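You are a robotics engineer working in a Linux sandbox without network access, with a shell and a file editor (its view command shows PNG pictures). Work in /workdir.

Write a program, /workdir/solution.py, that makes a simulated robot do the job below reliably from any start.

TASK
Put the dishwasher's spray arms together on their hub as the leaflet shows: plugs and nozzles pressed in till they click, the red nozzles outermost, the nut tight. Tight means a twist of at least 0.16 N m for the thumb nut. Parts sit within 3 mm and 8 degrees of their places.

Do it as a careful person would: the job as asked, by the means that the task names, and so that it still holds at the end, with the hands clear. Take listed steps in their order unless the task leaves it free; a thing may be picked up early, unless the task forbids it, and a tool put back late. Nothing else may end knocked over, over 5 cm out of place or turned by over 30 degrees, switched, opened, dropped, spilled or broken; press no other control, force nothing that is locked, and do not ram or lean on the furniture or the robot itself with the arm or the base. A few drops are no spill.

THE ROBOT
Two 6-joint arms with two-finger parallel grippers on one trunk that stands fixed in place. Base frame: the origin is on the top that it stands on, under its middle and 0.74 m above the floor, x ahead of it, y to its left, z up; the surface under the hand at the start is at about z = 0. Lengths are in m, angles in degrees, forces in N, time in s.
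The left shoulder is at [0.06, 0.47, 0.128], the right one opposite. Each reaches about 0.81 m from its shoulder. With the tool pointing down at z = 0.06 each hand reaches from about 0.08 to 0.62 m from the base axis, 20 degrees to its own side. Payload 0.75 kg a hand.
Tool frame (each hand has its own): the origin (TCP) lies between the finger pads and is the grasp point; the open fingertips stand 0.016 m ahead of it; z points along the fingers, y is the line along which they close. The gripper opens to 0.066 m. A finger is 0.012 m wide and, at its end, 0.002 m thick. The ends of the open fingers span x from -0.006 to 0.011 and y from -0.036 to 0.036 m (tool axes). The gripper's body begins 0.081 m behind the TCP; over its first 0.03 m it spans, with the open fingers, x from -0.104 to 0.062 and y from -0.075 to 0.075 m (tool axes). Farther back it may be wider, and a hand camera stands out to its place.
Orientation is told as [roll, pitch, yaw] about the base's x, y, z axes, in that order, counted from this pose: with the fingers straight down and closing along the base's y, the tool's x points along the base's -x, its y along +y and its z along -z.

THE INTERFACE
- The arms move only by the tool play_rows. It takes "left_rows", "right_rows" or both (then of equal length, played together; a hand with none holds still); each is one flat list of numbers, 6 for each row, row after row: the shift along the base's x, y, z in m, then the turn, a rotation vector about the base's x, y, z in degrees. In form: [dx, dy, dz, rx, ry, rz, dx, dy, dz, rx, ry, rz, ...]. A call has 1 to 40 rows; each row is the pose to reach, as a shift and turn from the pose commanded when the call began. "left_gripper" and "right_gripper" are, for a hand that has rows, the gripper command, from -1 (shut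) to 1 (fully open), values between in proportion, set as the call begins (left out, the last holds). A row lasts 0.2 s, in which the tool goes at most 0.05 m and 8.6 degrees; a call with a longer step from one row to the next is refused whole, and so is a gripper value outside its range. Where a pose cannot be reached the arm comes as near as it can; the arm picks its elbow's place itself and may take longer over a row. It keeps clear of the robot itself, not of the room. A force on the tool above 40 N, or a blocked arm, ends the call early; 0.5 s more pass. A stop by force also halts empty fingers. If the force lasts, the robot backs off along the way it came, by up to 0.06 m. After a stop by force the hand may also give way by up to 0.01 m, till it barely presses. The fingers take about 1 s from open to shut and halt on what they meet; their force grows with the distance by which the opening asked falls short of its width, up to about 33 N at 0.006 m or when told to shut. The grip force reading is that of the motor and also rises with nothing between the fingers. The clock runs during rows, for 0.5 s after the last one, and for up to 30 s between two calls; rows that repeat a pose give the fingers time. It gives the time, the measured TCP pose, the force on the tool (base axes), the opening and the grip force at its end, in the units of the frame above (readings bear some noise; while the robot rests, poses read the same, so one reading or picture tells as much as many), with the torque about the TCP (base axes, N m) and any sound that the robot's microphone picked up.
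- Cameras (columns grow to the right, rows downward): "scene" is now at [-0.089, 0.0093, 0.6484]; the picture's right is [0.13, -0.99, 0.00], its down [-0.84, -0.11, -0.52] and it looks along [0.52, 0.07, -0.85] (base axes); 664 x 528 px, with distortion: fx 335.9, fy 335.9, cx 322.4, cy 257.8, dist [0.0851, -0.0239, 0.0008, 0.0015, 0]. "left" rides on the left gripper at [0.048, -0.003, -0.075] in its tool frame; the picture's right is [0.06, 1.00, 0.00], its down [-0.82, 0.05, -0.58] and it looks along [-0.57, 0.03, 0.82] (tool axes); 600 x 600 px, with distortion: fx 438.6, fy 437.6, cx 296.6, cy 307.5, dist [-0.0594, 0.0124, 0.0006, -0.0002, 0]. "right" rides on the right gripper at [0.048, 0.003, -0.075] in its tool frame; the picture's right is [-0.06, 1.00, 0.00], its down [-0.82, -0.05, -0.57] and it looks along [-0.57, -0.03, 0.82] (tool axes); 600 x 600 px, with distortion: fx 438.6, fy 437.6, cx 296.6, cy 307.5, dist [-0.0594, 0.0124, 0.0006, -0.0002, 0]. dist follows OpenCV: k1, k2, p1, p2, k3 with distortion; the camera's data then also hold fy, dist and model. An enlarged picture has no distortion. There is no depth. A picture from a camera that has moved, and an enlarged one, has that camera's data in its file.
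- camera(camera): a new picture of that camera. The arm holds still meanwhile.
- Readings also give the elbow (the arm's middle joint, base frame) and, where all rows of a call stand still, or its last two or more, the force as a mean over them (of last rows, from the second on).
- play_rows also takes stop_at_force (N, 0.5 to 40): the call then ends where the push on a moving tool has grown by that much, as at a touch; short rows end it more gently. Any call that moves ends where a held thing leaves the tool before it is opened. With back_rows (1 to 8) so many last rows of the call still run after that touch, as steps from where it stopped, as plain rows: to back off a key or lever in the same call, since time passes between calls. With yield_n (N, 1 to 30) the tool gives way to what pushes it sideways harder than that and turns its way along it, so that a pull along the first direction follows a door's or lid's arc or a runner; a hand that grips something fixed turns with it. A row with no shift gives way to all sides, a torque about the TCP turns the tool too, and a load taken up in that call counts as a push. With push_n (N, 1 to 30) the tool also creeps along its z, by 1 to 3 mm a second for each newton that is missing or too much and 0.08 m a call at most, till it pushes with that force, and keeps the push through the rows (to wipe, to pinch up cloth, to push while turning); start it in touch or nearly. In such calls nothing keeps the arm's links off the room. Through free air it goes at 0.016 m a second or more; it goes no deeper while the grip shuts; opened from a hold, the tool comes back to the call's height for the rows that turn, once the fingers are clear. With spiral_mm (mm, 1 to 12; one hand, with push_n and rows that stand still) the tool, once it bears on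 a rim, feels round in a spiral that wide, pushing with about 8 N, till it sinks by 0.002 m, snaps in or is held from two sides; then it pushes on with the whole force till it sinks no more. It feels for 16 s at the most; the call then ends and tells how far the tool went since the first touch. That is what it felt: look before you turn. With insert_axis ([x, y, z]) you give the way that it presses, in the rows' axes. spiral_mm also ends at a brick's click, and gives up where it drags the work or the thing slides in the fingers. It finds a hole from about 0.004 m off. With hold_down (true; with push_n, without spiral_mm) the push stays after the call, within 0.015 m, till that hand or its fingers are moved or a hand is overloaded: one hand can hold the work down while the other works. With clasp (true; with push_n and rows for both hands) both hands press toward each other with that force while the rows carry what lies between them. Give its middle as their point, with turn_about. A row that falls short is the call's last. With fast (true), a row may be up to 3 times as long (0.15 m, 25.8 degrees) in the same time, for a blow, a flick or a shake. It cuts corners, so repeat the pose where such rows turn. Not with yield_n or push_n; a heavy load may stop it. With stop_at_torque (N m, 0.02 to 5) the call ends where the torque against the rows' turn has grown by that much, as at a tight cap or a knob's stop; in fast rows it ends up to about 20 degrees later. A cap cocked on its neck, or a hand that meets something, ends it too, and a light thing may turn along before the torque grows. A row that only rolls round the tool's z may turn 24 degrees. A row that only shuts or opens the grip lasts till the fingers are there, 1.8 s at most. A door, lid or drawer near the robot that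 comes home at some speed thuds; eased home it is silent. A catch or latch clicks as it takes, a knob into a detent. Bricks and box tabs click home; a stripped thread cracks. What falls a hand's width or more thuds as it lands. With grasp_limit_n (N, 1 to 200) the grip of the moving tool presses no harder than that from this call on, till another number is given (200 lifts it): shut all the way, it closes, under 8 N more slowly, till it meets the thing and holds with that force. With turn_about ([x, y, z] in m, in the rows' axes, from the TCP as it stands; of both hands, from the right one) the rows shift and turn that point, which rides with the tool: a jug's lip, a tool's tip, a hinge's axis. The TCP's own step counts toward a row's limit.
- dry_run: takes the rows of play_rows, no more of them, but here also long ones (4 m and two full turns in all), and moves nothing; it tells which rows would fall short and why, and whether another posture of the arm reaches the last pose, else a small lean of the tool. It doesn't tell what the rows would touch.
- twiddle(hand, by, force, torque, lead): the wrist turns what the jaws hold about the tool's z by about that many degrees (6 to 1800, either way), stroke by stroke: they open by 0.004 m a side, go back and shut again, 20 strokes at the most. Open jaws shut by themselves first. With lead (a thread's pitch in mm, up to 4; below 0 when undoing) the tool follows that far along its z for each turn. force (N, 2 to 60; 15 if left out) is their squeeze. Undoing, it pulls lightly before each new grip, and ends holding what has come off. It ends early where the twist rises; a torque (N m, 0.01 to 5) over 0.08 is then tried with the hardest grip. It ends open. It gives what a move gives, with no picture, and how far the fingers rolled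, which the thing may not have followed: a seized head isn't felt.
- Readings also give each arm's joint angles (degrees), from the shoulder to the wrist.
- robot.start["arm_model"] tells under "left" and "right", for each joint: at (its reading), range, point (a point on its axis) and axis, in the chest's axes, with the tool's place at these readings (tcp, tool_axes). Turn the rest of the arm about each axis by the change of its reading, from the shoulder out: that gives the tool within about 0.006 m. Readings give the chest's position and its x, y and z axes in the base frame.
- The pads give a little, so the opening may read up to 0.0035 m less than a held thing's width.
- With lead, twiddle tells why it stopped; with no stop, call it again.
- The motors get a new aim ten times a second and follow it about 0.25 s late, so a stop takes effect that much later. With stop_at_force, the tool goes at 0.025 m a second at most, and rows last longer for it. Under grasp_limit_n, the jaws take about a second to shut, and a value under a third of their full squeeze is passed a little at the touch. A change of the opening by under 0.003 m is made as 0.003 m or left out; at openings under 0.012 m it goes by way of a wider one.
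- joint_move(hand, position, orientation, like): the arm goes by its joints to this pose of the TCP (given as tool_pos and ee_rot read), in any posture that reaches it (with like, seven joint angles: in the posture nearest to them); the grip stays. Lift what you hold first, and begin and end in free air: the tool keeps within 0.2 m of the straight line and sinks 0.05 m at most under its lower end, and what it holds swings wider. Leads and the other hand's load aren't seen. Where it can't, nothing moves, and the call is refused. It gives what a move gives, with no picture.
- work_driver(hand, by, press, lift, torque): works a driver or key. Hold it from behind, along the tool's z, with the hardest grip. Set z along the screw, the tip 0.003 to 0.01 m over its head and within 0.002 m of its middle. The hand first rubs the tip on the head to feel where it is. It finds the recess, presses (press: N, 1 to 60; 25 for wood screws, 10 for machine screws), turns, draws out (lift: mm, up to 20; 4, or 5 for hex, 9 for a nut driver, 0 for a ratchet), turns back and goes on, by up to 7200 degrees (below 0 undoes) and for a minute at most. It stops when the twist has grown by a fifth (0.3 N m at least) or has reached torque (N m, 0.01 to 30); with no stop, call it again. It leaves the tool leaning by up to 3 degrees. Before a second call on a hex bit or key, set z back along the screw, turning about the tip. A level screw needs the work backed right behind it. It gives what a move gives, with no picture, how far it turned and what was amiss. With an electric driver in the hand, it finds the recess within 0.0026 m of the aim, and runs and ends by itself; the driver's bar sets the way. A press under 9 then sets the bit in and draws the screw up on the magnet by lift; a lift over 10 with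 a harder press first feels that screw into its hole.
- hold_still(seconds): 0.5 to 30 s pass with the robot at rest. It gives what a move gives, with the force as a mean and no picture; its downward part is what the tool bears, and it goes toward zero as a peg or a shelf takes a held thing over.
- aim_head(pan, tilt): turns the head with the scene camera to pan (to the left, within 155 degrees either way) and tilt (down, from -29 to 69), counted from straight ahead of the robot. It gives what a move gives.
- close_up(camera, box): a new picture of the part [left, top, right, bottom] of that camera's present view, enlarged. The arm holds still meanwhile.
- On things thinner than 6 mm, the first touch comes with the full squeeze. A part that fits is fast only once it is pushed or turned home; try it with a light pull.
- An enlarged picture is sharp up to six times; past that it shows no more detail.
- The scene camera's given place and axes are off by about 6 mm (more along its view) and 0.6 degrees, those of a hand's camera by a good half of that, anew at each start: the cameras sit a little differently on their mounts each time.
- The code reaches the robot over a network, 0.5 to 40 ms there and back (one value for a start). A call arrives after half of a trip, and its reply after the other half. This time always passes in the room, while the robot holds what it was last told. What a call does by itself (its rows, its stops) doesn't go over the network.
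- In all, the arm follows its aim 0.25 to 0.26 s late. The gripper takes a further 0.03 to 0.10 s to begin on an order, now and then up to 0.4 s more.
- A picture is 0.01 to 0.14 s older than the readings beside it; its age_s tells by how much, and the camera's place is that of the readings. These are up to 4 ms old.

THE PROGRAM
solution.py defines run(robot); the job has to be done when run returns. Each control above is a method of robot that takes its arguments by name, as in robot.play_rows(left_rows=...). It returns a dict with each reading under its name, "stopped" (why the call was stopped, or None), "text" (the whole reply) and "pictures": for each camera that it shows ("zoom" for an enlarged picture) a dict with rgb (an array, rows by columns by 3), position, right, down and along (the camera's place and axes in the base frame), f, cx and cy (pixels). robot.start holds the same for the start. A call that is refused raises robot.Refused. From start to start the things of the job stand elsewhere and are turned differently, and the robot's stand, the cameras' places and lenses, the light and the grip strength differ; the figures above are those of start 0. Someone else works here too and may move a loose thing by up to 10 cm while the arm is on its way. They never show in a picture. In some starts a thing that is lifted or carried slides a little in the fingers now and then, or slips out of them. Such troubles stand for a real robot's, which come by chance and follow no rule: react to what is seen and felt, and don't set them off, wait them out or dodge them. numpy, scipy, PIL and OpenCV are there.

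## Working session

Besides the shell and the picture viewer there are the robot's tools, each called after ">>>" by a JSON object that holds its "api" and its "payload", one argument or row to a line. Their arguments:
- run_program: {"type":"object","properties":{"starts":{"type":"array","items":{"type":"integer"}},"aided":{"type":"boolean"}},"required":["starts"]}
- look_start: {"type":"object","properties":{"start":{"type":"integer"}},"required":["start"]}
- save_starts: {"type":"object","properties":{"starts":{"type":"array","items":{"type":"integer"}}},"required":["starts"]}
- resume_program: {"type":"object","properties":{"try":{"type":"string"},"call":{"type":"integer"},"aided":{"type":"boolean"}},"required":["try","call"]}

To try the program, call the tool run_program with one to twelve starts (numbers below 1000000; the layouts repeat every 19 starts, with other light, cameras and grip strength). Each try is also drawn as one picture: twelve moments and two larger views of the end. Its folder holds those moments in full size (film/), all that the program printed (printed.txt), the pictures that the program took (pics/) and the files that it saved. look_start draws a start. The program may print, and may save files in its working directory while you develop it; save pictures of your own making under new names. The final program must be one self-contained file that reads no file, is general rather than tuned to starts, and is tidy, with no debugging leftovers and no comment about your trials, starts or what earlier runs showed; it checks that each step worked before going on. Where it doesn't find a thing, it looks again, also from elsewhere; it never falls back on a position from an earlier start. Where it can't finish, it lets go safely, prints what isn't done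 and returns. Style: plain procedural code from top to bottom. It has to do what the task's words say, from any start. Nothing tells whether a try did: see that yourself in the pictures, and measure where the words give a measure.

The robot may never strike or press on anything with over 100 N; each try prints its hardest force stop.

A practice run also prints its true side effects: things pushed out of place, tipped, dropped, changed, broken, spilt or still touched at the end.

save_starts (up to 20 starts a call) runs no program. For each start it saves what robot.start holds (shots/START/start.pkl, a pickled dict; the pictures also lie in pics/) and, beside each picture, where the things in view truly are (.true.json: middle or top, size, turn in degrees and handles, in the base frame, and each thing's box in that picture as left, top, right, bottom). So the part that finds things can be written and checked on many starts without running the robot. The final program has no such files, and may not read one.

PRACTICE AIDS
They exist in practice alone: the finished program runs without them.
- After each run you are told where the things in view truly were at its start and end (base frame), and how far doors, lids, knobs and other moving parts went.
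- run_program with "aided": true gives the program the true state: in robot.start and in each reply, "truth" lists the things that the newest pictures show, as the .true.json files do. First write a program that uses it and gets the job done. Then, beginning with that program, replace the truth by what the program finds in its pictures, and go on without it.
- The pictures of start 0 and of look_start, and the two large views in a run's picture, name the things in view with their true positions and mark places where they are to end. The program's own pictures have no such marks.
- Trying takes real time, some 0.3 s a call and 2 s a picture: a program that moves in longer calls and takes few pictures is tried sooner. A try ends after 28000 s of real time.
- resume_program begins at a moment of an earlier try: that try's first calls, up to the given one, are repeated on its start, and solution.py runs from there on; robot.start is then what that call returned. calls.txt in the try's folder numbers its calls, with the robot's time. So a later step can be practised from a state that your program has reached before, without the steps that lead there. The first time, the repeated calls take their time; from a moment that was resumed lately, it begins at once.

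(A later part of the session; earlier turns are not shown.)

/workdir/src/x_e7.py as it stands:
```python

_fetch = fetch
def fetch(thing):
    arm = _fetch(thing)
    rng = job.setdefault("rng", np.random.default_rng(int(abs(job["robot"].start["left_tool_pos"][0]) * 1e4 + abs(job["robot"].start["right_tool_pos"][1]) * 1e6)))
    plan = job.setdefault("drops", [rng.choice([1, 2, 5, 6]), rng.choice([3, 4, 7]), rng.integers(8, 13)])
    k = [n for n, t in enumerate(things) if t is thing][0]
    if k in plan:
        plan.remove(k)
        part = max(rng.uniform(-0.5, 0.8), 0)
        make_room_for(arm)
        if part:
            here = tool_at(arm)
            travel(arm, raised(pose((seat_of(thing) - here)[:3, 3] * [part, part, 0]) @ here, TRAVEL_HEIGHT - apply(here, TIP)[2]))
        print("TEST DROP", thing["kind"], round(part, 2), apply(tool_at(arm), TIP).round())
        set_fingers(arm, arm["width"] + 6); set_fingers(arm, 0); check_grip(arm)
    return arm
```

>>> {"api": "run_program", "payload": {
  "starts": [100,101,102,103,104,105,106,107,108,109],
  "aided": false
}}

```text
start 100: the program ran to its end; ended at 569 s after 347 calls; force stops 0; side effects: none; picture: runs/036_start100/film.png
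truly, at the start (base frame, m): spray arm hub middle [0.352, -0.008, 0.073], turned -134.0 degrees; bearing ring middle [0.27, 0.189, 0.01], turned -85.0 degrees; wide wash arm middle [0.325, 0.357, 0.019], turned 5.0 degrees; spacer bush middle [0.442, 0.231, 0.015], turned -167.0 degrees; narrow rinse arm middle [0.333, 0.273, 0.016], turned 5.0 degrees; flush plug middle [0.483, -0.243, 0.017], turned -91.0 degrees; flush plug middle [0.482, -0.323, 0.017], turned -91.0 degrees; white nozzle middle [0.298, -0.241, 0.018], turned -91.0 degrees; white nozzle middle [0.297, -0.321, 0.018], turned -91.0 degrees; white nozzle middle [0.386, -0.402, 0.018], turned -91.0 degrees; white nozzle middle [0.388, -0.242, 0.018], turned -91.0 degrees; red nozzle middle [0.274, -0.43, 0.014], turned 151.0 degrees; red nozzle middle [0.387, -0.322, 0.018], turned -91.0 degrees; thumb nut middle [0.481, -0.403, 0.015], turned -91.0 degrees; nozzle tray middle [0.397, -0.327, 0.007], turned -91.0 degrees; spray arm tray middle [0.332, 0.283, 0.006], turned -85.0 degrees
truly, at the end (base frame, m): spray arm hub middle [0.285, -0.035, 0.073], turned -136.0 degrees; bearing ring middle [0.285, -0.035, 0.055], turned -176.0 degrees; wide wash arm middle [0.285, -0.035, 0.073], turned -31.0 degrees; spacer bush middle [0.442, 0.231, 0.015], turned -167.0 degrees; narrow rinse arm middle [0.333, 0.273, 0.016], turned 5.0 degrees; flush plug middle [-0.042, -0.048, 0.012], turned -124.0 degrees; flush plug middle [0.482, -0.323, 0.017], turned -91.0 degrees; white nozzle middle [0.298, -0.241, 0.018], turned -91.0 degrees; white nozzle middle [0.297, -0.321, 0.018], turned -91.0 degrees; white nozzle middle [0.386, -0.402, 0.018], turned -91.0 degrees; white nozzle middle [0.388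, -0.242, 0.018], turned -91.0 degrees; red nozzle middle [0.274, -0.43, 0.014], turned 151.0 degrees; red nozzle middle [0.387, -0.322, 0.018], turned -91.0 degrees; thumb nut middle [0.481, -0.403, 0.015], turned -91.0 degrees; blue t-shirt middle [0.478, -0.607, 0.049], its own corners (two of the hem, then the upper outer ends) [[0.596, -0.61, 0.007], [0.453, -0.621, 0.006], [0.593, -0.542, 0.006], [0.551, -0.671, 0.006]], the middle of its top edge [0.341, -0.584, 0.009], 12% lying open; nozzle tray middle [0.397, -0.327, 0.007], turned -91.0 degrees
TEST DROP plug 0.59 [306. -89. 183.]
Trying again, as the plug slipped out of the fingers.
Trying again, as the left hand cannot get a view of the work.
Trying again, as the left hand cannot get a view of the work.
Trying again, as the left hand cannot get a view of the work.
Trying again, as the left hand cannot get a view of the work.
Trying again, as the left hand cannot get a view of the work.
Trying again, as the left hand cannot get a view of the work.
Trying again, as the left hand cannot get a view of the work.
Giving up: the tries are used up.
Not fitted: plug, plug, spacer, narrow arm, nut, white nozzle, white nozzle, white nozzle, white nozzle, red nozzle, red nozzle
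calls 347 sim 569.1 real 620

start 101: the program ran to its end; ended at 372 s after 208 calls; force stops 0; side effects: none; picture: runs/036_start101/film.png
truly, at the start (base frame, m): spray arm hub middle [0.27, -0.067, 0.073], turned 130.0 degrees; bearing ring middle [0.244, 0.135, 0.01], turned -94.0 degrees; wide wash arm middle [0.324, 0.293, 0.019], turned -4.0 degrees; spacer bush middle [0.438, 0.125, 0.015], turned 120.0 degrees; narrow rinse arm middle [0.319, 0.209, 0.016], turned -4.0 degrees; flush plug middle [0.419, -0.274, 0.017], turned -81.0 degrees; flush plug middle [0.433, -0.353, 0.017], turned -81.0 degrees; white nozzle middle [0.237, -0.305, 0.018], turned -81.0 degrees; white nozzle middle [0.25, -0.383, 0.018], turned -81.0 degrees; white nozzle middle [0.352, -0.448, 0.018], turned -81.0 degrees; white nozzle middle [0.326, -0.29, 0.018], turned -81.0 degrees; red nozzle middle [0.248, -0.508, 0.014], turned -162.0 degrees; red nozzle middle [0.339, -0.369, 0.018], turned -81.0 degrees; thumb nut middle [0.446, -0.432, 0.015], turned -81.0 degrees; nozzle tray middle [0.35, -0.372, 0.007], turned -81.0 degrees; blue t-shirt middle [0.478, -0.657, 0.049], its own corners (two of the hem, then the upper outer ends) [[0.596, -0.66, 0.007], [0.453, -0.671, 0.006], [0.593, -0.592, 0.006], [0.551, -0.721, 0.006]], the middle of its top edge [0.341, -0.634, 0.009], 12% lying open
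truly, at the end (base frame, m): spray arm hub middle [0.268, -0.042, 0.073], turned 133.0 degrees; bearing ring middle [0.268, -0.042, 0.055], turned 162.0 degrees; wide wash arm middle [0.317, 0.309, 0.019], turned -5.0 degrees; spacer bush middle [0.438, 0.125, 0.015], turned 120.0 degrees; narrow rinse arm middle [0.319, 0.209, 0.016], turned -4.0 degrees; flush plug middle [0.419, -0.274, 0.017], turned -81.0 degrees; flush plug middle [0.433, -0.353, 0.017], turned -81.0 degrees; white nozzle middle [0.237, -0.305, 0.018], turned -81.0 degrees; white nozzle middle [0.25, -0.383, 0.018], turned -81.0 degrees; white nozzle middle [0.352, -0.448, 0.018], turned -81.0 degrees; white nozzle middle [0.326, -0.29, 0.018], turned -81.0 degrees; red nozzle middle [0.248, -0.508, 0.014], turned -162.0 degrees; red nozzle middle [0.339, -0.369, 0.018], turned -81.0 degrees; thumb nut middle [0.446, -0.432, 0.015], turned -81.0 degrees; nozzle tray middle [0.35, -0.372, 0.007], turned -81.0 degrees; blue t-shirt middle [0.478, -0.657, 0.049], its own corners (two of the hem, then the upper outer ends) [[0.596, -0.66, 0.007], [0.453, -0.671, 0.006], [0.593, -0.592, 0.006], [0.551, -0.721, 0.006]], the middle of its top edge [0.341, -0.634, 0.009], 12% lying open
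Trying again, as the ring is not where it was.
TEST DROP wide arm 0.16 [321. 228. 182.]
Trying again, as the wide arm slipped out of the fingers.
Trying again, as the wide arm is not where it was.
Trying again, as the left hand cannot get a view of the work.
Trying again, as the left hand cannot get a view of the work.
Trying again, as the left hand cannot get a view of the work.
Trying again, as the left hand cannot get a view of the work.
Trying again, as the left hand cannot get a view of the work.
Trying again, as the left hand cannot get a view of the work.
Giving up: the tries are used up.
Not fitted: wide arm, plug, plug, spacer, narrow arm, nut, white nozzle, white nozzle, white nozzle, white nozzle, red nozzle, red nozzle
calls 208 sim 371.6 real 462

start 102: the program ran to its end; ended at 492 s after 299 calls; force stops 0; side effects: sa plug0 on the floor; picture: runs/036_start102/film.png
truly, at the start (base frame, m): spray arm hub middle [0.403, 0.025, 0.073], turned -40.0 degrees; bearing ring middle [0.274, 0.24, 0.01], turned -91.0 degrees; wide wash arm middle [0.348, 0.401, 0.019], turned -1.0 degrees; spacer bush middle [0.415, 0.258, 0.015], turned -47.0 degrees; narrow rinse arm middle [0.346, 0.316, 0.016], turned -1.0 degrees; flush plug middle [0.42, -0.196, 0.017], turned -90.0 degrees; flush plug middle [0.42, -0.276, 0.017], turned -90.0 degrees; white nozzle middle [0.235, -0.197, 0.018], turned -90.0 degrees; white nozzle middle [0.235, -0.277, 0.018], turned -90.0 degrees; white nozzle middle [0.326, -0.357, 0.018], turned -90.0 degrees; white nozzle middle [0.325, -0.197, 0.018], turned -90.0 degrees; red nozzle middle [0.244, -0.406, 0.014], turned 165.0 degrees; red nozzle middle [0.325, -0.277, 0.018], turned -90.0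 degrees; thumb nut middle [0.421, -0.356, 0.015], turned -90.0 degrees; nozzle tray middle [0.335, -0.282, 0.007], turned -90.0 degrees; spray arm tray middle [0.346, 0.326, 0.006], turned -91.0 degrees
truly, at the end (base frame, m): spray arm hub middle [0.246, -0.025, 0.073], turned -49.0 degrees; bearing ring middle [0.246, -0.025, 0.055], turned 144.0 degrees; wide wash arm middle [0.246, -0.025, 0.073], turned -29.0 degrees; spacer bush middle [0.415, 0.258, 0.015], turned -47.0 degrees; narrow rinse arm middle [0.346, 0.316, 0.016], turned -1.0 degrees; flush plug middle [-1.219, -0.399, -0.728], turned -85.0 degrees; flush plug middle [0.42, -0.276, 0.017], turned -90.0 degrees; white nozzle middle [0.235, -0.197, 0.018], turned -90.0 degrees; white nozzle middle [0.235, -0.277, 0.018], turned -90.0 degrees; white nozzle middle [0.326, -0.357, 0.018], turned -90.0 degrees; white nozzle middle [0.325, -0.197, 0.018], turned -90.0 degrees; red nozzle middle [0.244, -0.406, 0.014], turned 165.0 degrees; red nozzle middle [0.325, -0.277, 0.018], turned -90.0 degrees; thumb nut middle [0.421, -0.356, 0.015], turned -90.0 degrees; blue t-shirt middle [0.478, -0.556, 0.049], its own corners (two of the hem, then the upper outer ends) [[0.596, -0.56, 0.007], [0.453, -0.571, 0.006], [0.594, -0.492, 0.006], [0.552, -0.62, 0.006]], the middle of its top edge [0.341, -0.534, 0.009], 12% lying open; laundry basket middle [0.475, -0.554, 0.04], turned -90.0 degrees
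Trying again, as the right hand's views do not agree.
TEST DROP wide arm 0 [349. 401.  40.]
Trying again, as the wide arm slipped out of the fingers.
TEST DROP plug 0.72 [224. -37. 185.]
Trying again, as the plug slipped out of the fingers.
Trying again, as the right hand cannot get a view of the work.
Trying again, as the right hand cannot get a view of the work.
Trying again, as the right hand cannot get a view of the work.
Trying again, as the right hand cannot get a view of the work.
Trying again, as the right hand cannot get a view of the work.
Trying again, as the right hand cannot get a view of the work.
Trying again, as the right hand cannot get a view of the work.
Giving up: the tries are used up.
Not fitted: plug, plug, spacer, narrow arm, nut, white nozzle, white nozzle, white nozzle, white nozzle, red nozzle, red nozzle
calls 299 sim 492.4 real 559

start 103: the program ran to its end; ended at 406 s after 202 calls; force stops 0; side effects: none; picture: runs/036_start103/film.png
truly, at the start (base frame, m): spray arm hub middle [0.389, -0.119, 0.073], turned -83.0 degrees; bearing ring middle [0.262, 0.138, 0.01], turned -82.0 degrees; wide wash arm middle [0.308, 0.309, 0.019], turned 8.0 degrees; spacer bush middle [0.447, 0.143, 0.015], turned 73.0 degrees; narrow rinse arm middle [0.32, 0.225, 0.016], turned 8.0 degrees; flush plug middle [0.43, -0.301, 0.017], turned -91.0 degrees; flush plug middle [0.428, -0.381, 0.017], turned -91.0 degrees; white nozzle middle [0.245, -0.297, 0.018], turned -91.0 degrees; white nozzle middle [0.243, -0.377, 0.018], turned -91.0 degrees; white nozzle middle [0.331, -0.459, 0.018], turned -91.0 degrees; white nozzle middle [0.335, -0.299, 0.018], turned -91.0 degrees; red nozzle middle [0.256, -0.485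, 0.014], turned -132.0 degrees; red nozzle middle [0.333, -0.379, 0.018], turned -91.0 degrees; thumb nut middle [0.426, -0.461, 0.015], turned -91.0 degrees; nozzle tray middle [0.343, -0.384, 0.007], turned -91.0 degrees; spray arm tray middle [0.318, 0.235, 0.006], turned -82.0 degrees
truly, at the end (base frame, m): spray arm hub middle [0.275, -0.046, 0.073], turned -89.0 degrees; bearing ring middle [0.274, -0.047, 0.055], turned 27.0 degrees; wide wash arm middle [0.275, -0.046, 0.073], turned 150.0 degrees; spacer bush middle [0.447, 0.143, 0.015], turned 73.0 degrees; narrow rinse arm middle [0.32, 0.225, 0.016], turned 8.0 degrees; flush plug middle [0.121, 0.027, 0.012], turned 163.0 degrees; flush plug middle [0.428, -0.381, 0.017], turned -91.0 degrees; white nozzle middle [0.245, -0.297, 0.018], turned -91.0 degrees; white nozzle middle [0.243, -0.377, 0.018], turned -91.0 degrees; white nozzle middle [0.331, -0.459, 0.018], turned -91.0 degrees; white nozzle middle [0.335, -0.299, 0.018], turned -91.0 degrees; red nozzle middle [0.256, -0.485, 0.014], turned -133.0 degrees; red nozzle middle [0.333, -0.379, 0.018], turned -91.0 degrees; thumb nut middle [0.426, -0.461, 0.015], turned -91.0 degrees; nozzle tray middle [0.343, -0.384, 0.007], turned -91.0 degrees; blue t-shirt middle [0.478, -0.656, 0.049], its own corners (two of the hem, then the upper outer ends) [[0.596, -0.66, 0.007], [0.453, -0.671, 0.006], [0.594, -0.592, 0.006], [0.552, -0.72, 0.006]], the middle of its top edge [0.341, -0.634, 0.009], 12% lying open
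TEST DROP ring 0.79 [274.  -6. 188.]
Trying again, as the ring slipped out of the fingers.
TEST DROP plug 0.53 [ 299. -135.  184.]
Trying again, as the plug slipped out of the fingers.
Trying again, as the plug is not where it was.
Trying again, as the plug is not where it was.
Trying again, as the plug is not where it was.
Trying again, as the plug is not where it was.
Trying again, as the plug is not where it was.
Trying again, as the plug is not where it was.
Trying again, as the plug is not where it was.
Giving up: the tries are used up.
Not fitted: plug, plug, spacer, narrow arm, nut, white nozzle, white nozzle, white nozzle, white nozzle, red nozzle, red nozzle
calls 202 sim 405.9 real 470

start 104: the program ran to its end; ended at 410 s after 229 calls; force stops 0; side effects: none; picture: runs/036_start104/film.png
truly, at the start (base frame, m): spray arm hub middle [0.329, 0.008, 0.073], turned -165.0 degrees; bearing ring middle [0.265, 0.241, 0.01], turned -90.0 degrees; wide wash arm middle [0.336, 0.403, 0.019], turned 0.0 degrees; spacer bush middle [0.468, 0.229, 0.015], turned 98.0 degrees; narrow rinse arm middle [0.335, 0.318, 0.016], turned 0.0 degrees; flush plug middle [0.415, -0.183, 0.017], turned -88.0 degrees; flush plug middle [0.419, -0.263, 0.017], turned -88.0 degrees; white nozzle middle [0.231, -0.191, 0.018], turned -88.0 degrees; white nozzle middle [0.234, -0.271, 0.018], turned -88.0 degrees; white nozzle middle [0.327, -0.347, 0.018], turned -88.0 degrees; white nozzle middle [0.32, -0.187, 0.018], turned -88.0 degrees; red nozzle middle [0.214, -0.349, 0.014], turned -63.0 degrees; red nozzle middle [0.324, -0.267, 0.018], turned -88.0 degrees; thumb nut middle [0.422, -0.343, 0.015], turned -88.0 degrees; nozzle tray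 middle [0.334, -0.271, 0.007], turned -88.0 degrees; blue t-shirt middle [0.478, -0.557, 0.049], its own corners (two of the hem, then the upper outer ends) [[0.596, -0.56, 0.007], [0.453, -0.571, 0.006], [0.593, -0.492, 0.006], [0.551, -0.621, 0.006]], the middle of its top edge [0.341, -0.534, 0.009], 12% lying open
truly, at the end (base frame, m): spray arm hub middle [0.271, -0.038, 0.073], turned -160.0 degrees; bearing ring middle [0.271, -0.038, 0.055], turned 149.0 degrees; wide wash arm middle [0.271, -0.038, 0.073], turned -29.0 degrees; spacer bush middle [0.468, 0.229, 0.015], turned 98.0 degrees; narrow rinse arm middle [0.335, 0.318, 0.016], turned 0.0 degrees; flush plug middle [0.168, 0.019, 0.082], turned -72.0 degrees; flush plug middle [0.35, -0.314, 0.019], turned 58.0 degrees; white nozzle middle [0.23, -0.191, 0.018], turned -87.0 degrees; white nozzle middle [0.234, -0.271, 0.018], turned -87.0 degrees; white nozzle middle [0.327, -0.347, 0.018], turned -87.0 degrees; white nozzle middle [0.32, -0.187, 0.018], turned -87.0 degrees; red nozzle middle [0.214, -0.349, 0.014], turned 26.0 degrees; red nozzle middle [0.324, -0.267, 0.018], turned -87.0 degrees; thumb nut middle [0.422, -0.343, 0.015], turned -87.0 degrees; blue t-shirt middle [0.478, -0.557, 0.049], its own corners (two of the hem, then the upper outer ends) [[0.596, -0.56, 0.007], [0.453, -0.571, 0.006], [0.593, -0.492, 0.006], [0.551, -0.621, 0.006]], the middle of its top edge [0.341, -0.534, 0.009], 12% lying open; laundry basket middle [0.475, -0.554, 0.04], turned -90.0 degrees
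Trying again, as the ring is not where it was.
TEST DROP plug 0.78 [ 385. -139.  187.]
Trying again, as the plug slipped out of the fingers.
Trying again, as the plug is not where it was.
Trying again, as the plug is not where it was.
Trying again, as the plug is not where it was.
Trying again, as the plug is not where it was.
Trying again, as the plug is not where it was.
Trying again, as the plug is not where it was.
Trying again, as the plug is not where it was.
Giving up: the tries are used up.
Not fitted: plug, spacer, narrow arm, nut, white nozzle, white nozzle, white nozzle, white nozzle, red nozzle, red nozzle
calls 229 sim 409.9 real 488

start 105: the program ran to its end; ended at 266 s after 158 calls; force stops 3, the hardest at 47 N; side effects: none; picture: runs/036_start105/film.png
truly, at the start (base frame, m): spray arm hub middle [0.296, -0.095, 0.073], turned -74.0 degrees; bearing ring middle [0.231, 0.139, 0.01], turned -90.0 degrees; wide wash arm middle [0.301, 0.301, 0.019], turned 0.0 degrees; spacer bush middle [0.429, 0.126, 0.015], turned -85.0 degrees; narrow rinse arm middle [0.301, 0.216, 0.016], turned 0.0 degrees; flush plug middle [0.456, -0.295, 0.017], turned -88.0 degrees; flush plug middle [0.459, -0.375, 0.017], turned -88.0 degrees; white nozzle middle [0.271, -0.303, 0.018], turned -88.0 degrees; white nozzle middle [0.274, -0.383, 0.018], turned -88.0 degrees; white nozzle middle [0.368, -0.459, 0.018], turned -88.0 degrees; white nozzle middle [0.361, -0.299, 0.018], turned -88.0 degrees; red nozzle middle [0.239, -0.503, 0.014], turned -84.0 degrees; red nozzle middle [0.364, -0.379, 0.018], turned -88.0 degrees; thumb nut middle [0.463, -0.455, 0.015], turned -88.0 degrees; nozzle tray middle [0.374, -0.384, 0.007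], turned -88.0 degrees; spray arm leaflet middle [0.598, 0.247, 0.133], turned -84.0 degrees
truly, at the end (base frame, m): spray arm hub middle [0.274, -0.048, 0.073], turned -73.0 degrees; bearing ring middle [0.274, -0.048, 0.055], turned -171.0 degrees; wide wash arm middle [0.293, 0.174, 0.019], turned 2.0 degrees; spacer bush middle [0.429, 0.125, 0.015], turned -85.0 degrees; narrow rinse arm middle [0.302, 0.217, 0.016], turned 1.0 degrees; flush plug middle [0.456, -0.295, 0.017], turned -88.0 degrees; flush plug middle [0.459, -0.375, 0.017], turned -88.0 degrees; white nozzle middle [0.271, -0.303, 0.018], turned -88.0 degrees; white nozzle middle [0.274, -0.383, 0.018], turned -88.0 degrees; white nozzle middle [0.368, -0.459, 0.018], turned -88.0 degrees; white nozzle middle [0.361, -0.299, 0.018], turned -88.0 degrees; red nozzle middle [0.239, -0.503, 0.014], turned -84.0 degrees; red nozzle middle [0.364, -0.379, 0.018], turned -88.0 degrees; thumb nut middle [0.463, -0.455, 0.015], turned -88.0 degrees; nozzle tray middle [0.374, -0.384, 0.007], turned -88.0 degrees; blue t-shirt middle [0.478, -0.657, 0.049], its own corners (two of the hem, then the upper outer ends) [[0.596, -0.66, 0.007], [0.453, -0.671, 0.006], [0.593, -0.592, 0.006], [0.551, -0.721, 0.006]], the middle of its top edge [0.341, -0.634, 0.009], 12% lying open
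TEST DROP wide arm 0.38 [294. 174. 185.]
Trying again, as the wide arm slipped out of the fingers.
  [109] STOP stopped in row 6 (left hand): the force on the tool passed its limit at 47 N (the readings are from after the stop); the commanded pose is now the measured one
Trying again, as the left arm was stopped: stopped in row 6 (left hand): the force on the tool passed its limit at 47 N (the readings are from after the stop); the commanded pose is now the measured one.
  [122] STOP stopped in row 5 (left hand): the force on the tool passed its limit at 44 N (the readings are from after the stop); the commanded pose is now the measured one
Trying again, as the left arm was stopped: stopped in row 5 (left hand): the force on the tool passed its limit at 44 N (the readings are from after the stop); the commanded pose is now the measured one.
Trying again, as there is no way to take the wide arm as it lies.
Trying again, as there is no way to take the wide arm as it lies.
  [146] STOP stopped in row 6 (left hand): the force on the tool passed its limit at 42 N (the readings are from after the stop); the commanded pose is now the measured one
Trying again, as the left arm was stopped: stopped in row 6 (left hand): the force on the tool passed its limit at 42 N (the readings are from after the stop); the commanded pose is now the measured one.
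Trying again, as there is no way to take the wide arm as it lies.
Trying again, as there is no way to take the wide arm as it lies.
Giving up: the tries are used up.
Not fitted: wide arm, plug, plug, spacer, narrow arm, nut, white nozzle, white nozzle, white nozzle, white nozzle, red nozzle, red nozzle
calls 158 sim 259.8 real 345

start 106: the program ran to its end; ended at 1124 s after 679 calls; force stops 0; side effects: none; picture: runs/036_start106/film.png
truly, at the start (base frame, m): spray arm hub middle [0.393, -0.054, 0.073], turned -106.0 degrees; bearing ring middle [0.25, 0.125, 0.01], turned -88.0 degrees; wide wash arm middle [0.316, 0.29, 0.019], turned 2.0 degrees; spacer bush middle [0.382, 0.109, 0.015], turned -150.0 degrees; narrow rinse arm middle [0.318, 0.205, 0.016], turned 2.0 degrees; flush plug middle [0.445, -0.294, 0.017], turned -90.0 degrees; flush plug middle [0.445, -0.374, 0.017], turned -90.0 degrees; white nozzle middle [0.26, -0.294, 0.018], turned -90.0 degrees; white nozzle middle [0.26, -0.374, 0.018], turned -90.0 degrees; white nozzle middle [0.35, -0.454, 0.018], turned -90.0 degrees; white nozzle middle [0.35, -0.294, 0.018], turned -90.0 degrees; red nozzle middle [0.266, -0.498, 0.014], turned 60.0 degrees; red nozzle middle [0.35, -0.374, 0.018], turned -90.0 degrees; thumb nut middle [0.445, -0.454, 0.015], turned -90.0 degrees; nozzle tray middle [0.36, -0.379, 0.007], turned -90.0 degrees; spray arm leaflet middle [0.617, 0.225, 0.133], turned -94.0 degrees
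truly, at the end (base frame, m): spray arm hub middle [0.293, -0.043, 0.073], turned -106.0 degrees; bearing ring middle [0.293, -0.044, 0.055], turned -61.0 degrees; wide wash arm middle [0.293, -0.044, 0.073], turned -31.0 degrees; spacer bush middle [0.294, -0.043, 0.097], turned 158.0 degrees; narrow rinse arm middle [0.293, -0.043, 0.118], turned -28.0 degrees; flush plug middle [0.192, 0.018, 0.082], turned -46.0 degrees; flush plug middle [0.394, -0.105, 0.082], turned -44.0 degrees; white nozzle middle [0.367, -0.083, 0.129], turned -138.0 degrees; white nozzle middle [0.336, -0.066, 0.129], turned -43.0 degrees; white nozzle middle [0.251, -0.021, 0.129], turned -28.0 degrees; white nozzle middle [0.219, -0.004, 0.129], turned -58.0 degrees; red nozzle middle [0.399, -0.099, 0.129], turned -111.0 degrees; red nozzle middle [0.187, 0.013, 0.129], turned -42.0 degrees; thumb nut middle [0.293, -0.043, 0.141], turned -50.0 degrees; nozzle tray middle [0.36, -0.379, 0.007], turned -90.0 degrees; blue t-shirt middle [0.478, -0.656, 0.049], its own corners (two of the hem, then the upper outer ends) [[0.596, -0.66, 0.007], [0.453, -0.671, 0.006], [0.594, -0.592, 0.006], [0.552, -0.72, 0.006]], the middle of its top edge [0.341, -0.634, 0.009], 12% lying open
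TEST DROP spacer 0 [373. 114.  34.]
Trying again, as the spacer slipped out of the fingers.
TEST DROP nut 0 [ 435. -446.   43.]
Trying again, as the nut slipped out of the fingers.
Trying again, as the nut is not where it was.
TEST DROP white nozzle 0 [ 253. -286.   49.]
Trying again, as the white nozzle slipped out of the fingers.
The spray arms are put together.
calls 679 sim 1124.5 real 1626

start 107: the program ran to its end; ended at 1229 s after 716 calls; force stops 0; side effects: none; picture: runs/036_start107/film.png
truly, at the start (base frame, m): spray arm hub middle [0.404, 0.017, 0.073], turned 14.0 degrees; bearing ring middle [0.285, 0.23, 0.01], turned -89.0 degrees; wide wash arm middle [0.352, 0.395, 0.019], turned 1.0 degrees; spacer bush middle [0.376, 0.199, 0.015], turned -157.0 degrees; narrow rinse arm middle [0.353, 0.31, 0.016], turned 1.0 degrees; flush plug middle [0.419, -0.196, 0.017], turned -88.0 degrees; flush plug middle [0.422, -0.276, 0.017], turned -88.0 degrees; white nozzle middle [0.234, -0.202, 0.018], turned -88.0 degrees; white nozzle middle [0.237, -0.282, 0.018], turned -88.0 degrees; white nozzle middle [0.33, -0.359, 0.018], turned -88.0 degrees; white nozzle middle [0.324, -0.199, 0.018], turned -88.0 degrees; red nozzle middle [0.191, -0.337, 0.014], turned -98.0 degrees; red nozzle middle [0.327, -0.279, 0.018], turned -88.0 degrees; thumb nut middle [0.425, -0.356, 0.015], turned -88.0 degrees; nozzle tray middle [0.337, -0.284, 0.007], turned -88.0 degrees; spray arm tray middle [0.353, 0.32, 0.006], turned -89.0 degrees
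truly, at the end (base frame, m): spray arm hub middle [0.272, -0.048, 0.073], turned 10.0 degrees; bearing ring middle [0.272, -0.048, 0.055], turned 173.0 degrees; wide wash arm middle [0.272, -0.048, 0.073], turned -20.0 degrees; spacer bush middle [0.272, -0.048, 0.097], turned -139.0 degrees; narrow rinse arm middle [0.272, -0.048, 0.118], turned 153.0 degrees; flush plug middle [0.383, -0.088, 0.082], turned -91.0 degrees; flush plug middle [0.161, -0.008, 0.082], turned -51.0 degrees; white nozzle middle [0.229, -0.026, 0.129], turned -83.0 degrees; white nozzle middle [0.197, -0.01, 0.129], turned -172.0 degrees; white nozzle middle [0.347, -0.085, 0.129], turned -40.0 degrees; white nozzle middle [0.315, -0.069, 0.129], turned 4.0 degrees; red nozzle middle [0.164, 0.006, 0.129], turned -106.0 degrees; red nozzle middle [0.379, -0.102, 0.129], turned 0.0 degrees; thumb nut middle [0.272, -0.048, 0.141], turned -52.0 degrees; blue t-shirt middle [0.478, -0.556, 0.049], its own corners (two of the hem, then the upper outer ends) [[0.596, -0.56, 0.007], [0.453, -0.571, 0.006], [0.594, -0.492, 0.006], [0.552, -0.62, 0.006]], the middle of its top edge [0.341, -0.534, 0.009], 12% lying open; laundry basket middle [0.475, -0.554, 0.04], turned -90.0 degrees
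TEST DROP plug 0.27 [ 418. -164.  186.]
Trying again, as the plug slipped out of the fingers.
TEST DROP narrow arm 0.01 [361. 310. 183.]
Trying again, as the narrow arm slipped out of the fingers.
TEST DROP red nozzle 0.35 [ 280. -176.  182.]
Trying again, as the red nozzle slipped out of the fingers.
The spray arms are put together.
calls 716 sim 1228.5 real 1717

start 108: the program ran to its end; ended at 297 s after 164 calls; force stops 4, the hardest at 55 N; side effects: none; picture: runs/036_start108/film.png
truly, at the start (base frame, m): spray arm hub middle [0.309, 0.037, 0.073], turned -87.0 degrees; bearing ring middle [0.27, 0.243, 0.01], turned -87.0 degrees; wide wash arm middle [0.333, 0.409, 0.019], turned 3.0 degrees; spacer bush middle [0.391, 0.267, 0.015], turned 19.0 degrees; narrow rinse arm middle [0.337, 0.324, 0.016], turned 3.0 degrees; flush plug middle [0.43, -0.169, 0.017], turned -79.0 degrees; flush plug middle [0.446, -0.247, 0.017], turned -79.0 degrees; white nozzle middle [0.248, -0.205, 0.018], turned -79.0 degrees; white nozzle middle [0.264, -0.284, 0.018], turned -79.0 degrees; white nozzle middle [0.368, -0.344, 0.018], turned -79.0 degrees; white nozzle middle [0.337, -0.187, 0.018], turned -79.0 degrees; red nozzle middle [0.235, -0.383, 0.014], turned 84.0 degrees; red nozzle middle [0.352, -0.266, 0.018], turned -79.0 degrees; thumb nut middle [0.461, -0.325, 0.015], turned -79.0 degrees; nozzle tray middle [0.363, -0.269, 0.007], turned -79.0 degrees; spray arm tray middle [0.336, 0.334, 0.006], turned -87.0 degrees
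truly, at the end (base frame, m): spray arm hub middle [0.275, -0.038, 0.073], turned -82.0 degrees; bearing ring middle [0.275, -0.038, 0.055], turned -43.0 degrees; wide wash arm middle [0.326, 0.369, 0.019], turned 2.0 degrees; spacer bush middle [0.392, 0.266, 0.015], turned 19.0 degrees; narrow rinse arm middle [0.337, 0.324, 0.016], turned 3.0 degrees; flush plug middle [0.43, -0.169, 0.017], turned -79.0 degrees; flush plug middle [0.446, -0.247, 0.017], turned -79.0 degrees; white nozzle middle [0.248, -0.205, 0.018], turned -79.0 degrees; white nozzle middle [0.264, -0.284, 0.018], turned -79.0 degrees; white nozzle middle [0.368, -0.344, 0.018], turned -79.0 degrees; white nozzle middle [0.337, -0.187, 0.018], turned -79.0 degrees; red nozzle middle [0.235, -0.383, 0.014], turned 84.0 degrees; red nozzle middle [0.352, -0.266, 0.018], turned -79.0 degrees; thumb nut middle [0.461, -0.325, 0.015], turned -79.0 degrees; blue t-shirt middle [0.478, -0.557, 0.049], its own corners (two of the hem, then the upper outer ends) [[0.596, -0.56, 0.007], [0.453, -0.571, 0.006], [0.593, -0.492, 0.006], [0.551, -0.621, 0.006]], the middle of its top edge [0.341, -0.534, 0.009], 12% lying open; spray arm tray middle [0.336, 0.334, 0.006], turned -87.0 degrees
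TEST DROP wide arm 0.09 [329. 375. 182.]
Trying again, as the wide arm slipped out of the fingers.
  [107] STOP stopped in row 5 (left hand): the force on the tool passed its limit at 55 N (the readings are from after the stop); the commanded pose is now the measured one
Trying again, as the left arm was stopped: stopped in row 5 (left hand): the force on the tool passed its limit at 55 N (the readings are from after the stop); the commanded pose is now the measured one.
  [121] STOP stopped in row 6 (left hand): the force on the tool passed its limit at 41 N (the readings are from after the stop); the commanded pose is now the measured one
Trying again, as the left arm was stopped: stopped in row 6 (left hand): the force on the tool passed its limit at 41 N (the readings are from after the stop); the commanded pose is now the measured one.
  [134] STOP stopped in row 5 (left hand): the force on the tool passed its limit at 51 N (the readings are from after the stop); the commanded pose is now the measured one
Trying again, as the left arm was stopped: stopped in row 5 (left hand): the force on the tool passed its limit at 51 N (the readings are from after the stop); the commanded pose is now the measured one.
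  [147] STOP stopped in row 4 (left hand): the force on the tool passed its limit at 44 N (the readings are from after the stop); the commanded pose is now the measured one
Trying again, as the left arm was stopped: stopped in row 4 (left hand): the force on the tool passed its limit at 44 N (the readings are from after the stop); the commanded pose is now the measured one.
Trying again, as there is no way to take the wide arm as it lies.
Trying again, as there is no way to take the wide arm as it lies.
Trying again, as there is no way to take the wide arm as it lies.
Giving up: the tries are used up.
Not fitted: wide arm, plug, plug, spacer, narrow arm, nut, white nozzle, white nozzle, white nozzle, white nozzle, red nozzle, red nozzle
calls 164 sim 285.8 real 356

start 109: the program ran to its end; ended at 877 s after 383 calls; force stops 0; side effects: none; picture: runs/036_start109/film.png
truly, at the start (base frame, m): spray arm hub middle [0.296, -0.104, 0.073], turned 111.0 degrees; bearing ring middle [0.246, 0.139, 0.01], turned -86.0 degrees; wide wash arm middle [0.303, 0.307, 0.019], turned 4.0 degrees; spacer bush middle [0.439, 0.154, 0.015], turned -38.0 degrees; narrow rinse arm middle [0.31, 0.223, 0.016], turned 4.0 degrees; flush plug middle [0.44, -0.306, 0.017], turned -90.0 degrees; flush plug middle [0.44, -0.386, 0.017], turned -90.0 degrees; white nozzle middle [0.255, -0.306, 0.018], turned -90.0 degrees; white nozzle middle [0.255, -0.386, 0.018], turned -90.0 degrees; white nozzle middle [0.345, -0.466, 0.018], turned -90.0 degrees; white nozzle middle [0.345, -0.306, 0.018], turned -90.0 degrees; red nozzle middle [0.229, -0.577, 0.009], turned -131.0 degrees; red nozzle middle [0.345, -0.386, 0.018], turned -90.0 degrees; thumb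 nut middle [0.44, -0.466, 0.015], turned -90.0 degrees; nozzle tray middle [0.355, -0.391, 0.007], turned -90.0 degrees; spray arm tray middle [0.309, 0.233, 0.006], turned -86.0 degrees
truly, at the end (base frame, m): spray arm hub middle [0.251, -0.05, 0.073], turned 120.0 degrees; bearing ring middle [0.251, -0.05, 0.055], turned 3.0 degrees; wide wash arm middle [0.251, -0.049, 0.073], turned 150.0 degrees; spacer bush middle [0.251, -0.05, 0.097], turned -97.0 degrees; narrow rinse arm middle [0.251, -0.049, 0.118], turned -30.0 degrees; flush plug middle [0.353, -0.108, 0.082], turned -60.0 degrees; flush plug middle [0.149, 0.01, 0.082], turned -28.0 degrees; white nozzle middle [0.255, -0.306, 0.018], turned -90.0 degrees; white nozzle middle [0.255, -0.386, 0.018], turned -90.0 degrees; white nozzle middle [0.345, -0.466, 0.018], turned -90.0 degrees; white nozzle middle [0.345, -0.306, 0.018], turned -90.0 degrees; red nozzle middle [0.229, -0.577, 0.009], turned -131.0 degrees; red nozzle middle [0.345, -0.386, 0.018], turned -90.0 degrees; thumb nut middle [0.384, -0.261, 0.019], turned -107.0 degrees; nozzle tray middle [0.355, -0.391, 0.007], turned -90.0 degrees; blue t-shirt middle [0.478, -0.657, 0.049], its own corners (two of the hem, then the upper outer ends) [[0.596, -0.66, 0.007], [0.453, -0.671, 0.006], [0.593, -0.592, 0.006], [0.551, -0.721, 0.006]], the middle of its top edge [0.341, -0.634, 0.009], 12% lying open
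TEST DROP ring 0.57 [253.  28. 184.]
Trying again, as the ring slipped out of the fingers.
Trying again, as the ring hangs on the spindle.
Trying again, as the ring hangs on the spindle.
TEST DROP nut 0.31 [ 380. -340.  184.]
Trying again, as the nut slipped out of the fingers.
Trying again, as there is no way to take the nut as it lies.
Trying again, as there is no way to take the nut as it lies.
Trying again, as there is no way to take the nut as it lies.
Trying again, as there is no way to take the nut as it lies.
Trying again, as there is no way to take the nut as it lies.
Trying again, as there is no way to take the nut as it lies.
Trying again, as there is no way to take the nut as it lies.
Giving up: the tries are used up.
Not fitted: nut, white nozzle, white nozzle, white nozzle, white nozzle, red nozzle, red nozzle
calls 383 sim 695.5 real 1422
```

```bash
cd /workdir/src; wc -l a_base.py b_shapes.py c_see.py d_arm.py e_look.py f_plan.py g_hands.py h_job.py x_dev.py x_main.py x_e7.py; cat dev.sh mk.sh; cat a_base.py b_shapes.py
```

```text
   74 a_base.py
  107 b_shapes.py
  212 c_see.py
  295 d_arm.py
  304 e_look.py
  173 f_plan.py
  296 g_hands.py
  311 h_job.py
   53 x_dev.py
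   10 x_main.py
   17 x_e7.py
 1852 total
./mk.sh a_base.py b_shapes.py c_see.py d_arm.py e_look.py f_plan.py g_hands.py h_job.py x_dev.py x_main.py
#!/bin/bash
cd /workdir/src; cat "$@" > ../solution.py; python3 -m py_compile ../solution.py
"""Put the dishwasher's spray arms together on their hub.

Lengths are in mm, angles in degrees and poses are 4 x 4 matrices in the base frame.
"""
from contextlib import suppress
from itertools import product

import cv2
import numpy as np
from numpy.linalg import inv, norm
from scipy.optimize import least_squares
from scipy.spatial import KDTree
from scipy.spatial.transform import Rotation


class Trouble(Exception):
    """A step did not come out as it should."""


job = {}
arms = {}
things = []


# ---------------------------------------------------------------- geometry

def turn(x=0.0, y=0.0, z=0.0):
    return cv2.Rodrigues(np.radians([x, y, z]))[0]


def pose(place=(0, 0, 0), axes=np.eye(3)):
    T = np.eye(4)
    T[:3, :3], T[:3, 3] = axes, place
    return T


def nudge(change):
    return pose(change[:3], turn(*change[3:]))


def change_of(T):
    """The shift and rotation vector of a pose that is well short of a half turn."""
    axis = (T[[2, 0, 1], [1, 2, 0]] - T[[1, 2, 0], [2, 0, 1]]) / 2
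    angle = np.arctan2(norm(axis), (T[0, 0] + T[1, 1] + T[2, 2] - 1) / 2)
    return np.concatenate([T[:3, 3], axis * np.degrees(angle) / max(norm(axis), 1e-12)])


def apply(T, points):
    return np.asarray(points, float) @ T[:3, :3].T + T[:3, 3]


def raised(T, height):
    return pose((0, 0, height)) @ T


def heading(vector):
    return np.degrees(np.arctan2(vector[1], vector[0]))


def wrap(angle, period=360):
    return (angle + period / 2) % period - period / 2


def tilt_of(T):
    return np.degrees(np.arccos(np.clip(T[2, 2], -1, 1)))


def on_its_side(T):
    return 45 < tilt_of(T) < 135


def cheapest(options):
    """Of pairs of a cost and a choice, the one that costs least."""
    return min(options, key=lambda option: option[0], default=(np.inf, None))


# ---------------------------------------------------------------- what the parts look like

def make_shape(profile, rims=(), circles=(), faces=(), boxes=(), **facts):
    """A part that stands on its origin: a turned profile of (radius, height), more circles on
    its axis (rims) or elsewhere, flat outlines (faces) and solid boxes."""
    points, tangents = [], []
    for x, z, radius in [*[(0, z, radius) for radius, z in [*profile, *rims]], *circles]:
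        ring = circle(1, count=int(np.clip(3 * radius, 12, 90)))
        points.append([x, 0, z] + radius * ring)
        tangents.append(np.cross([0, 0, 1], ring))
    for corners in faces:
        for a, b in zip(corners, np.roll(corners, 1, axis=0)):
            along, tangent = along_line(a, b)
            points.append(along)
            tangents.append(tangent)
    cones = [(*a, *b) for a, b in zip(profile, profile[1:]) if b[1] > a[1]]
    radius, height = np.max(profile, axis=0)
    solids = [np.vstack([circle(r0, z0), circle(r1, z1)]) for r0, z0, r1, z1 in cones]
    solids += [np.array(np.meshgrid(*zip(low, high))).reshape(3, -1).T for low, high in boxes]
    return dict(points=np.vstack(points), tangents=np.vstack(tangents), cones=cones, boxes=boxes, solids=solids,
                radius=radius, height=height, step=np.clip(radius / 12, 1.5, 3)) | facts


def circle(radius, z=0, count=16):
    angles = np.linspace(0, 2 * np.pi, count, endpoint=False)
    return np.c_[radius * np.cos(angles), radius * np.sin(angles), np.full(count, z)]


def along_line(a, b):
    length = norm(b - a)
    count = int(np.clip(length / 1.5, 1, 60))
    parts = (np.arange(count)[:, None] + 0.5) / count
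    return a + parts * (b - a), np.tile((b - a) / length, (count, 1))


def rectangle(length, width, x, z, angle=0):
    corners = np.array([[1, 1, 0], [-1, 1, 0], [-1, -1, 0], [1, -1, 0]]) * [length / 2, width / 2, 0]
    return apply(pose((x, 0, z), turn(z=angle)), corners)


def spray_arm(length, width, bottom, top, boss, holes, hole_radius, slots=(), **facts):
    return make_shape(
        [(boss[0], 0.4), boss], [(8.7, boss[1])],
        circles=[(side * x, top, hole_radius) for x in holes for side in (1, -1)],
        faces=[rectangle(length, width, 0, z) for z in (bottom, top)]
        + [rectangle(4, 18, side * x, top + 0.5, angle) for x, angle in slots for side in (1, -1)],
        boxes=[((-length / 2, -width / 2, bottom), (length / 2, width / 2, top))],
        boss=make_shape([(boss[0], 0), boss], [(8.7, boss[1])], colour="steel", grip=boss[1]),
        colour="steel", zone="left", **facts)


def push_fit(stem, head, rims=(), **facts):
    """A plug or nozzle, and its head alone, which is all that shows while it stands in a hole."""
    return make_shape(stem + head, rims, head=make_shape(head, rims, **facts), entry=head[0][1], zone="right", **facts)


def finger_corners(width, side):
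    corners = np.array([[-25.25, 6.5, -50], [-1.7, 0.07, 16.33], [8.36, 0.07, 16.06],
                        [8.36, 1.6, 16.06], [21.3, 31.4, -50]])
    return (corners + [0, width / 2, 0]) * [1, side, 1]


def finger_shape(width):
    edges = [along_line(c[k], c[k + 1]) for c in (finger_corners(width, 1), finger_corners(width, -1))
             for k in (0, 1, 3)]
    return dict(points=np.vstack([e[0] for e in edges]), tangents=np.vstack([e[1] for e in edges]),
                cones=[], boxes=[], radius=30, grip=0)


NOZZLE = [(3.7, 0), (5.1, 1.5), (5.1, 10.1)], [(8.47, 10.1), (8.47, 21.65), (5.53, 24.9)], [(1.45, 24.9)]
HUB_FOOT = [(75, 3), (75, 11.7), (73, 13.6), (49.9, 13.6), (25.65, 29.2), (25.65, 49)]
SPINDLE = [(6.96, 49), (6.96, 128.6), (5.05, 130.8), (3.8, 130.8), (3.8, 143), (3, 144.8)]
SPINDLE_TOP, SPINDLE_STEP = 145, 130
STUD = make_shape([(radius, z - SPINDLE_TOP) for radius, z in SPINDLE[1:]], grip=0)

# grip is the height of the middle of a grip on the part, tips that of the fingertips in it, entry how far
# above its seat it first meets what it goes on, and ripple how far its rim waves in and out.
SHAPES = {
    "hub": make_shape(HUB_FOOT + SPINDLE, colour="steel", zone="middle", grip=0),
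    "wide arm": spray_arm(280, 35.9, 4.5, 21.8, (24.95, 27.7), [118], 9.15, [(42, 20), (64, -20), (86, 35)],
                          height=28, grip=15, tips=6),
    "narrow arm": spray_arm(270, 21.95, 3.4, 18.8, (19.87, 21.66), [48, 84, 120], 5.28, height=22, grip=12, tips=4),
    "ring": make_shape([(23.9, 0.45), (23.9, 8.45)], [(7.25, 8.2)], colour="white", zone="left",
                       height=9, grip=5, tips=1.5, reversible=True),
    "spacer": make_shape([(15.86, 0.45), (15.86, 19.55)], [(8.68, 19.6)], colour="black", zone="left",
                         height=20, grip=10, tips=3, reversible=True),
    "nut": make_shape([(11, 0), (11, 7.4), (16.4, 7.4), (16.4, 18.05)], [(4.4, 18.05)], colour="black", zone="right",
                      height=19, grip=12, tips=6.5, entry=14, ripple=0.47),
    "plug": push_fit([(7.6, 0), (9, 1.5), (9, 10.9)], [(13.72, 10.9), (13.72, 22.26), (12.65, 23.9)],
                     colour="yellow", grip=17, tips=13),
    "red nozzle": push_fit(*NOZZLE, colour="red", grip=16.5, tips=12.5),
    "white nozzle": push_fit(*NOZZLE, colour="white", grip=16.5, tips=12.5),
}

# The leaflet's order: each part, what it goes on, and its place along and above that.
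LEAFLET = [
    ("ring", "hub", 0, 49),
    ("wide arm", "hub", 0, 58),
    *[("plug", "wide arm", x, 11.5) for x in (118, -118)],
    ("spacer", "hub", 0, 86),
    ("narrow arm", "hub", 0, 106),
    ("nut", "narrow arm", 0, 25),
    *[("white nozzle", "narrow arm", x, 9.8) for x in (48, -48, 84, -84)],
    *[("red nozzle", "narrow arm", x, 9.8) for x in (120, -120)],
]
```

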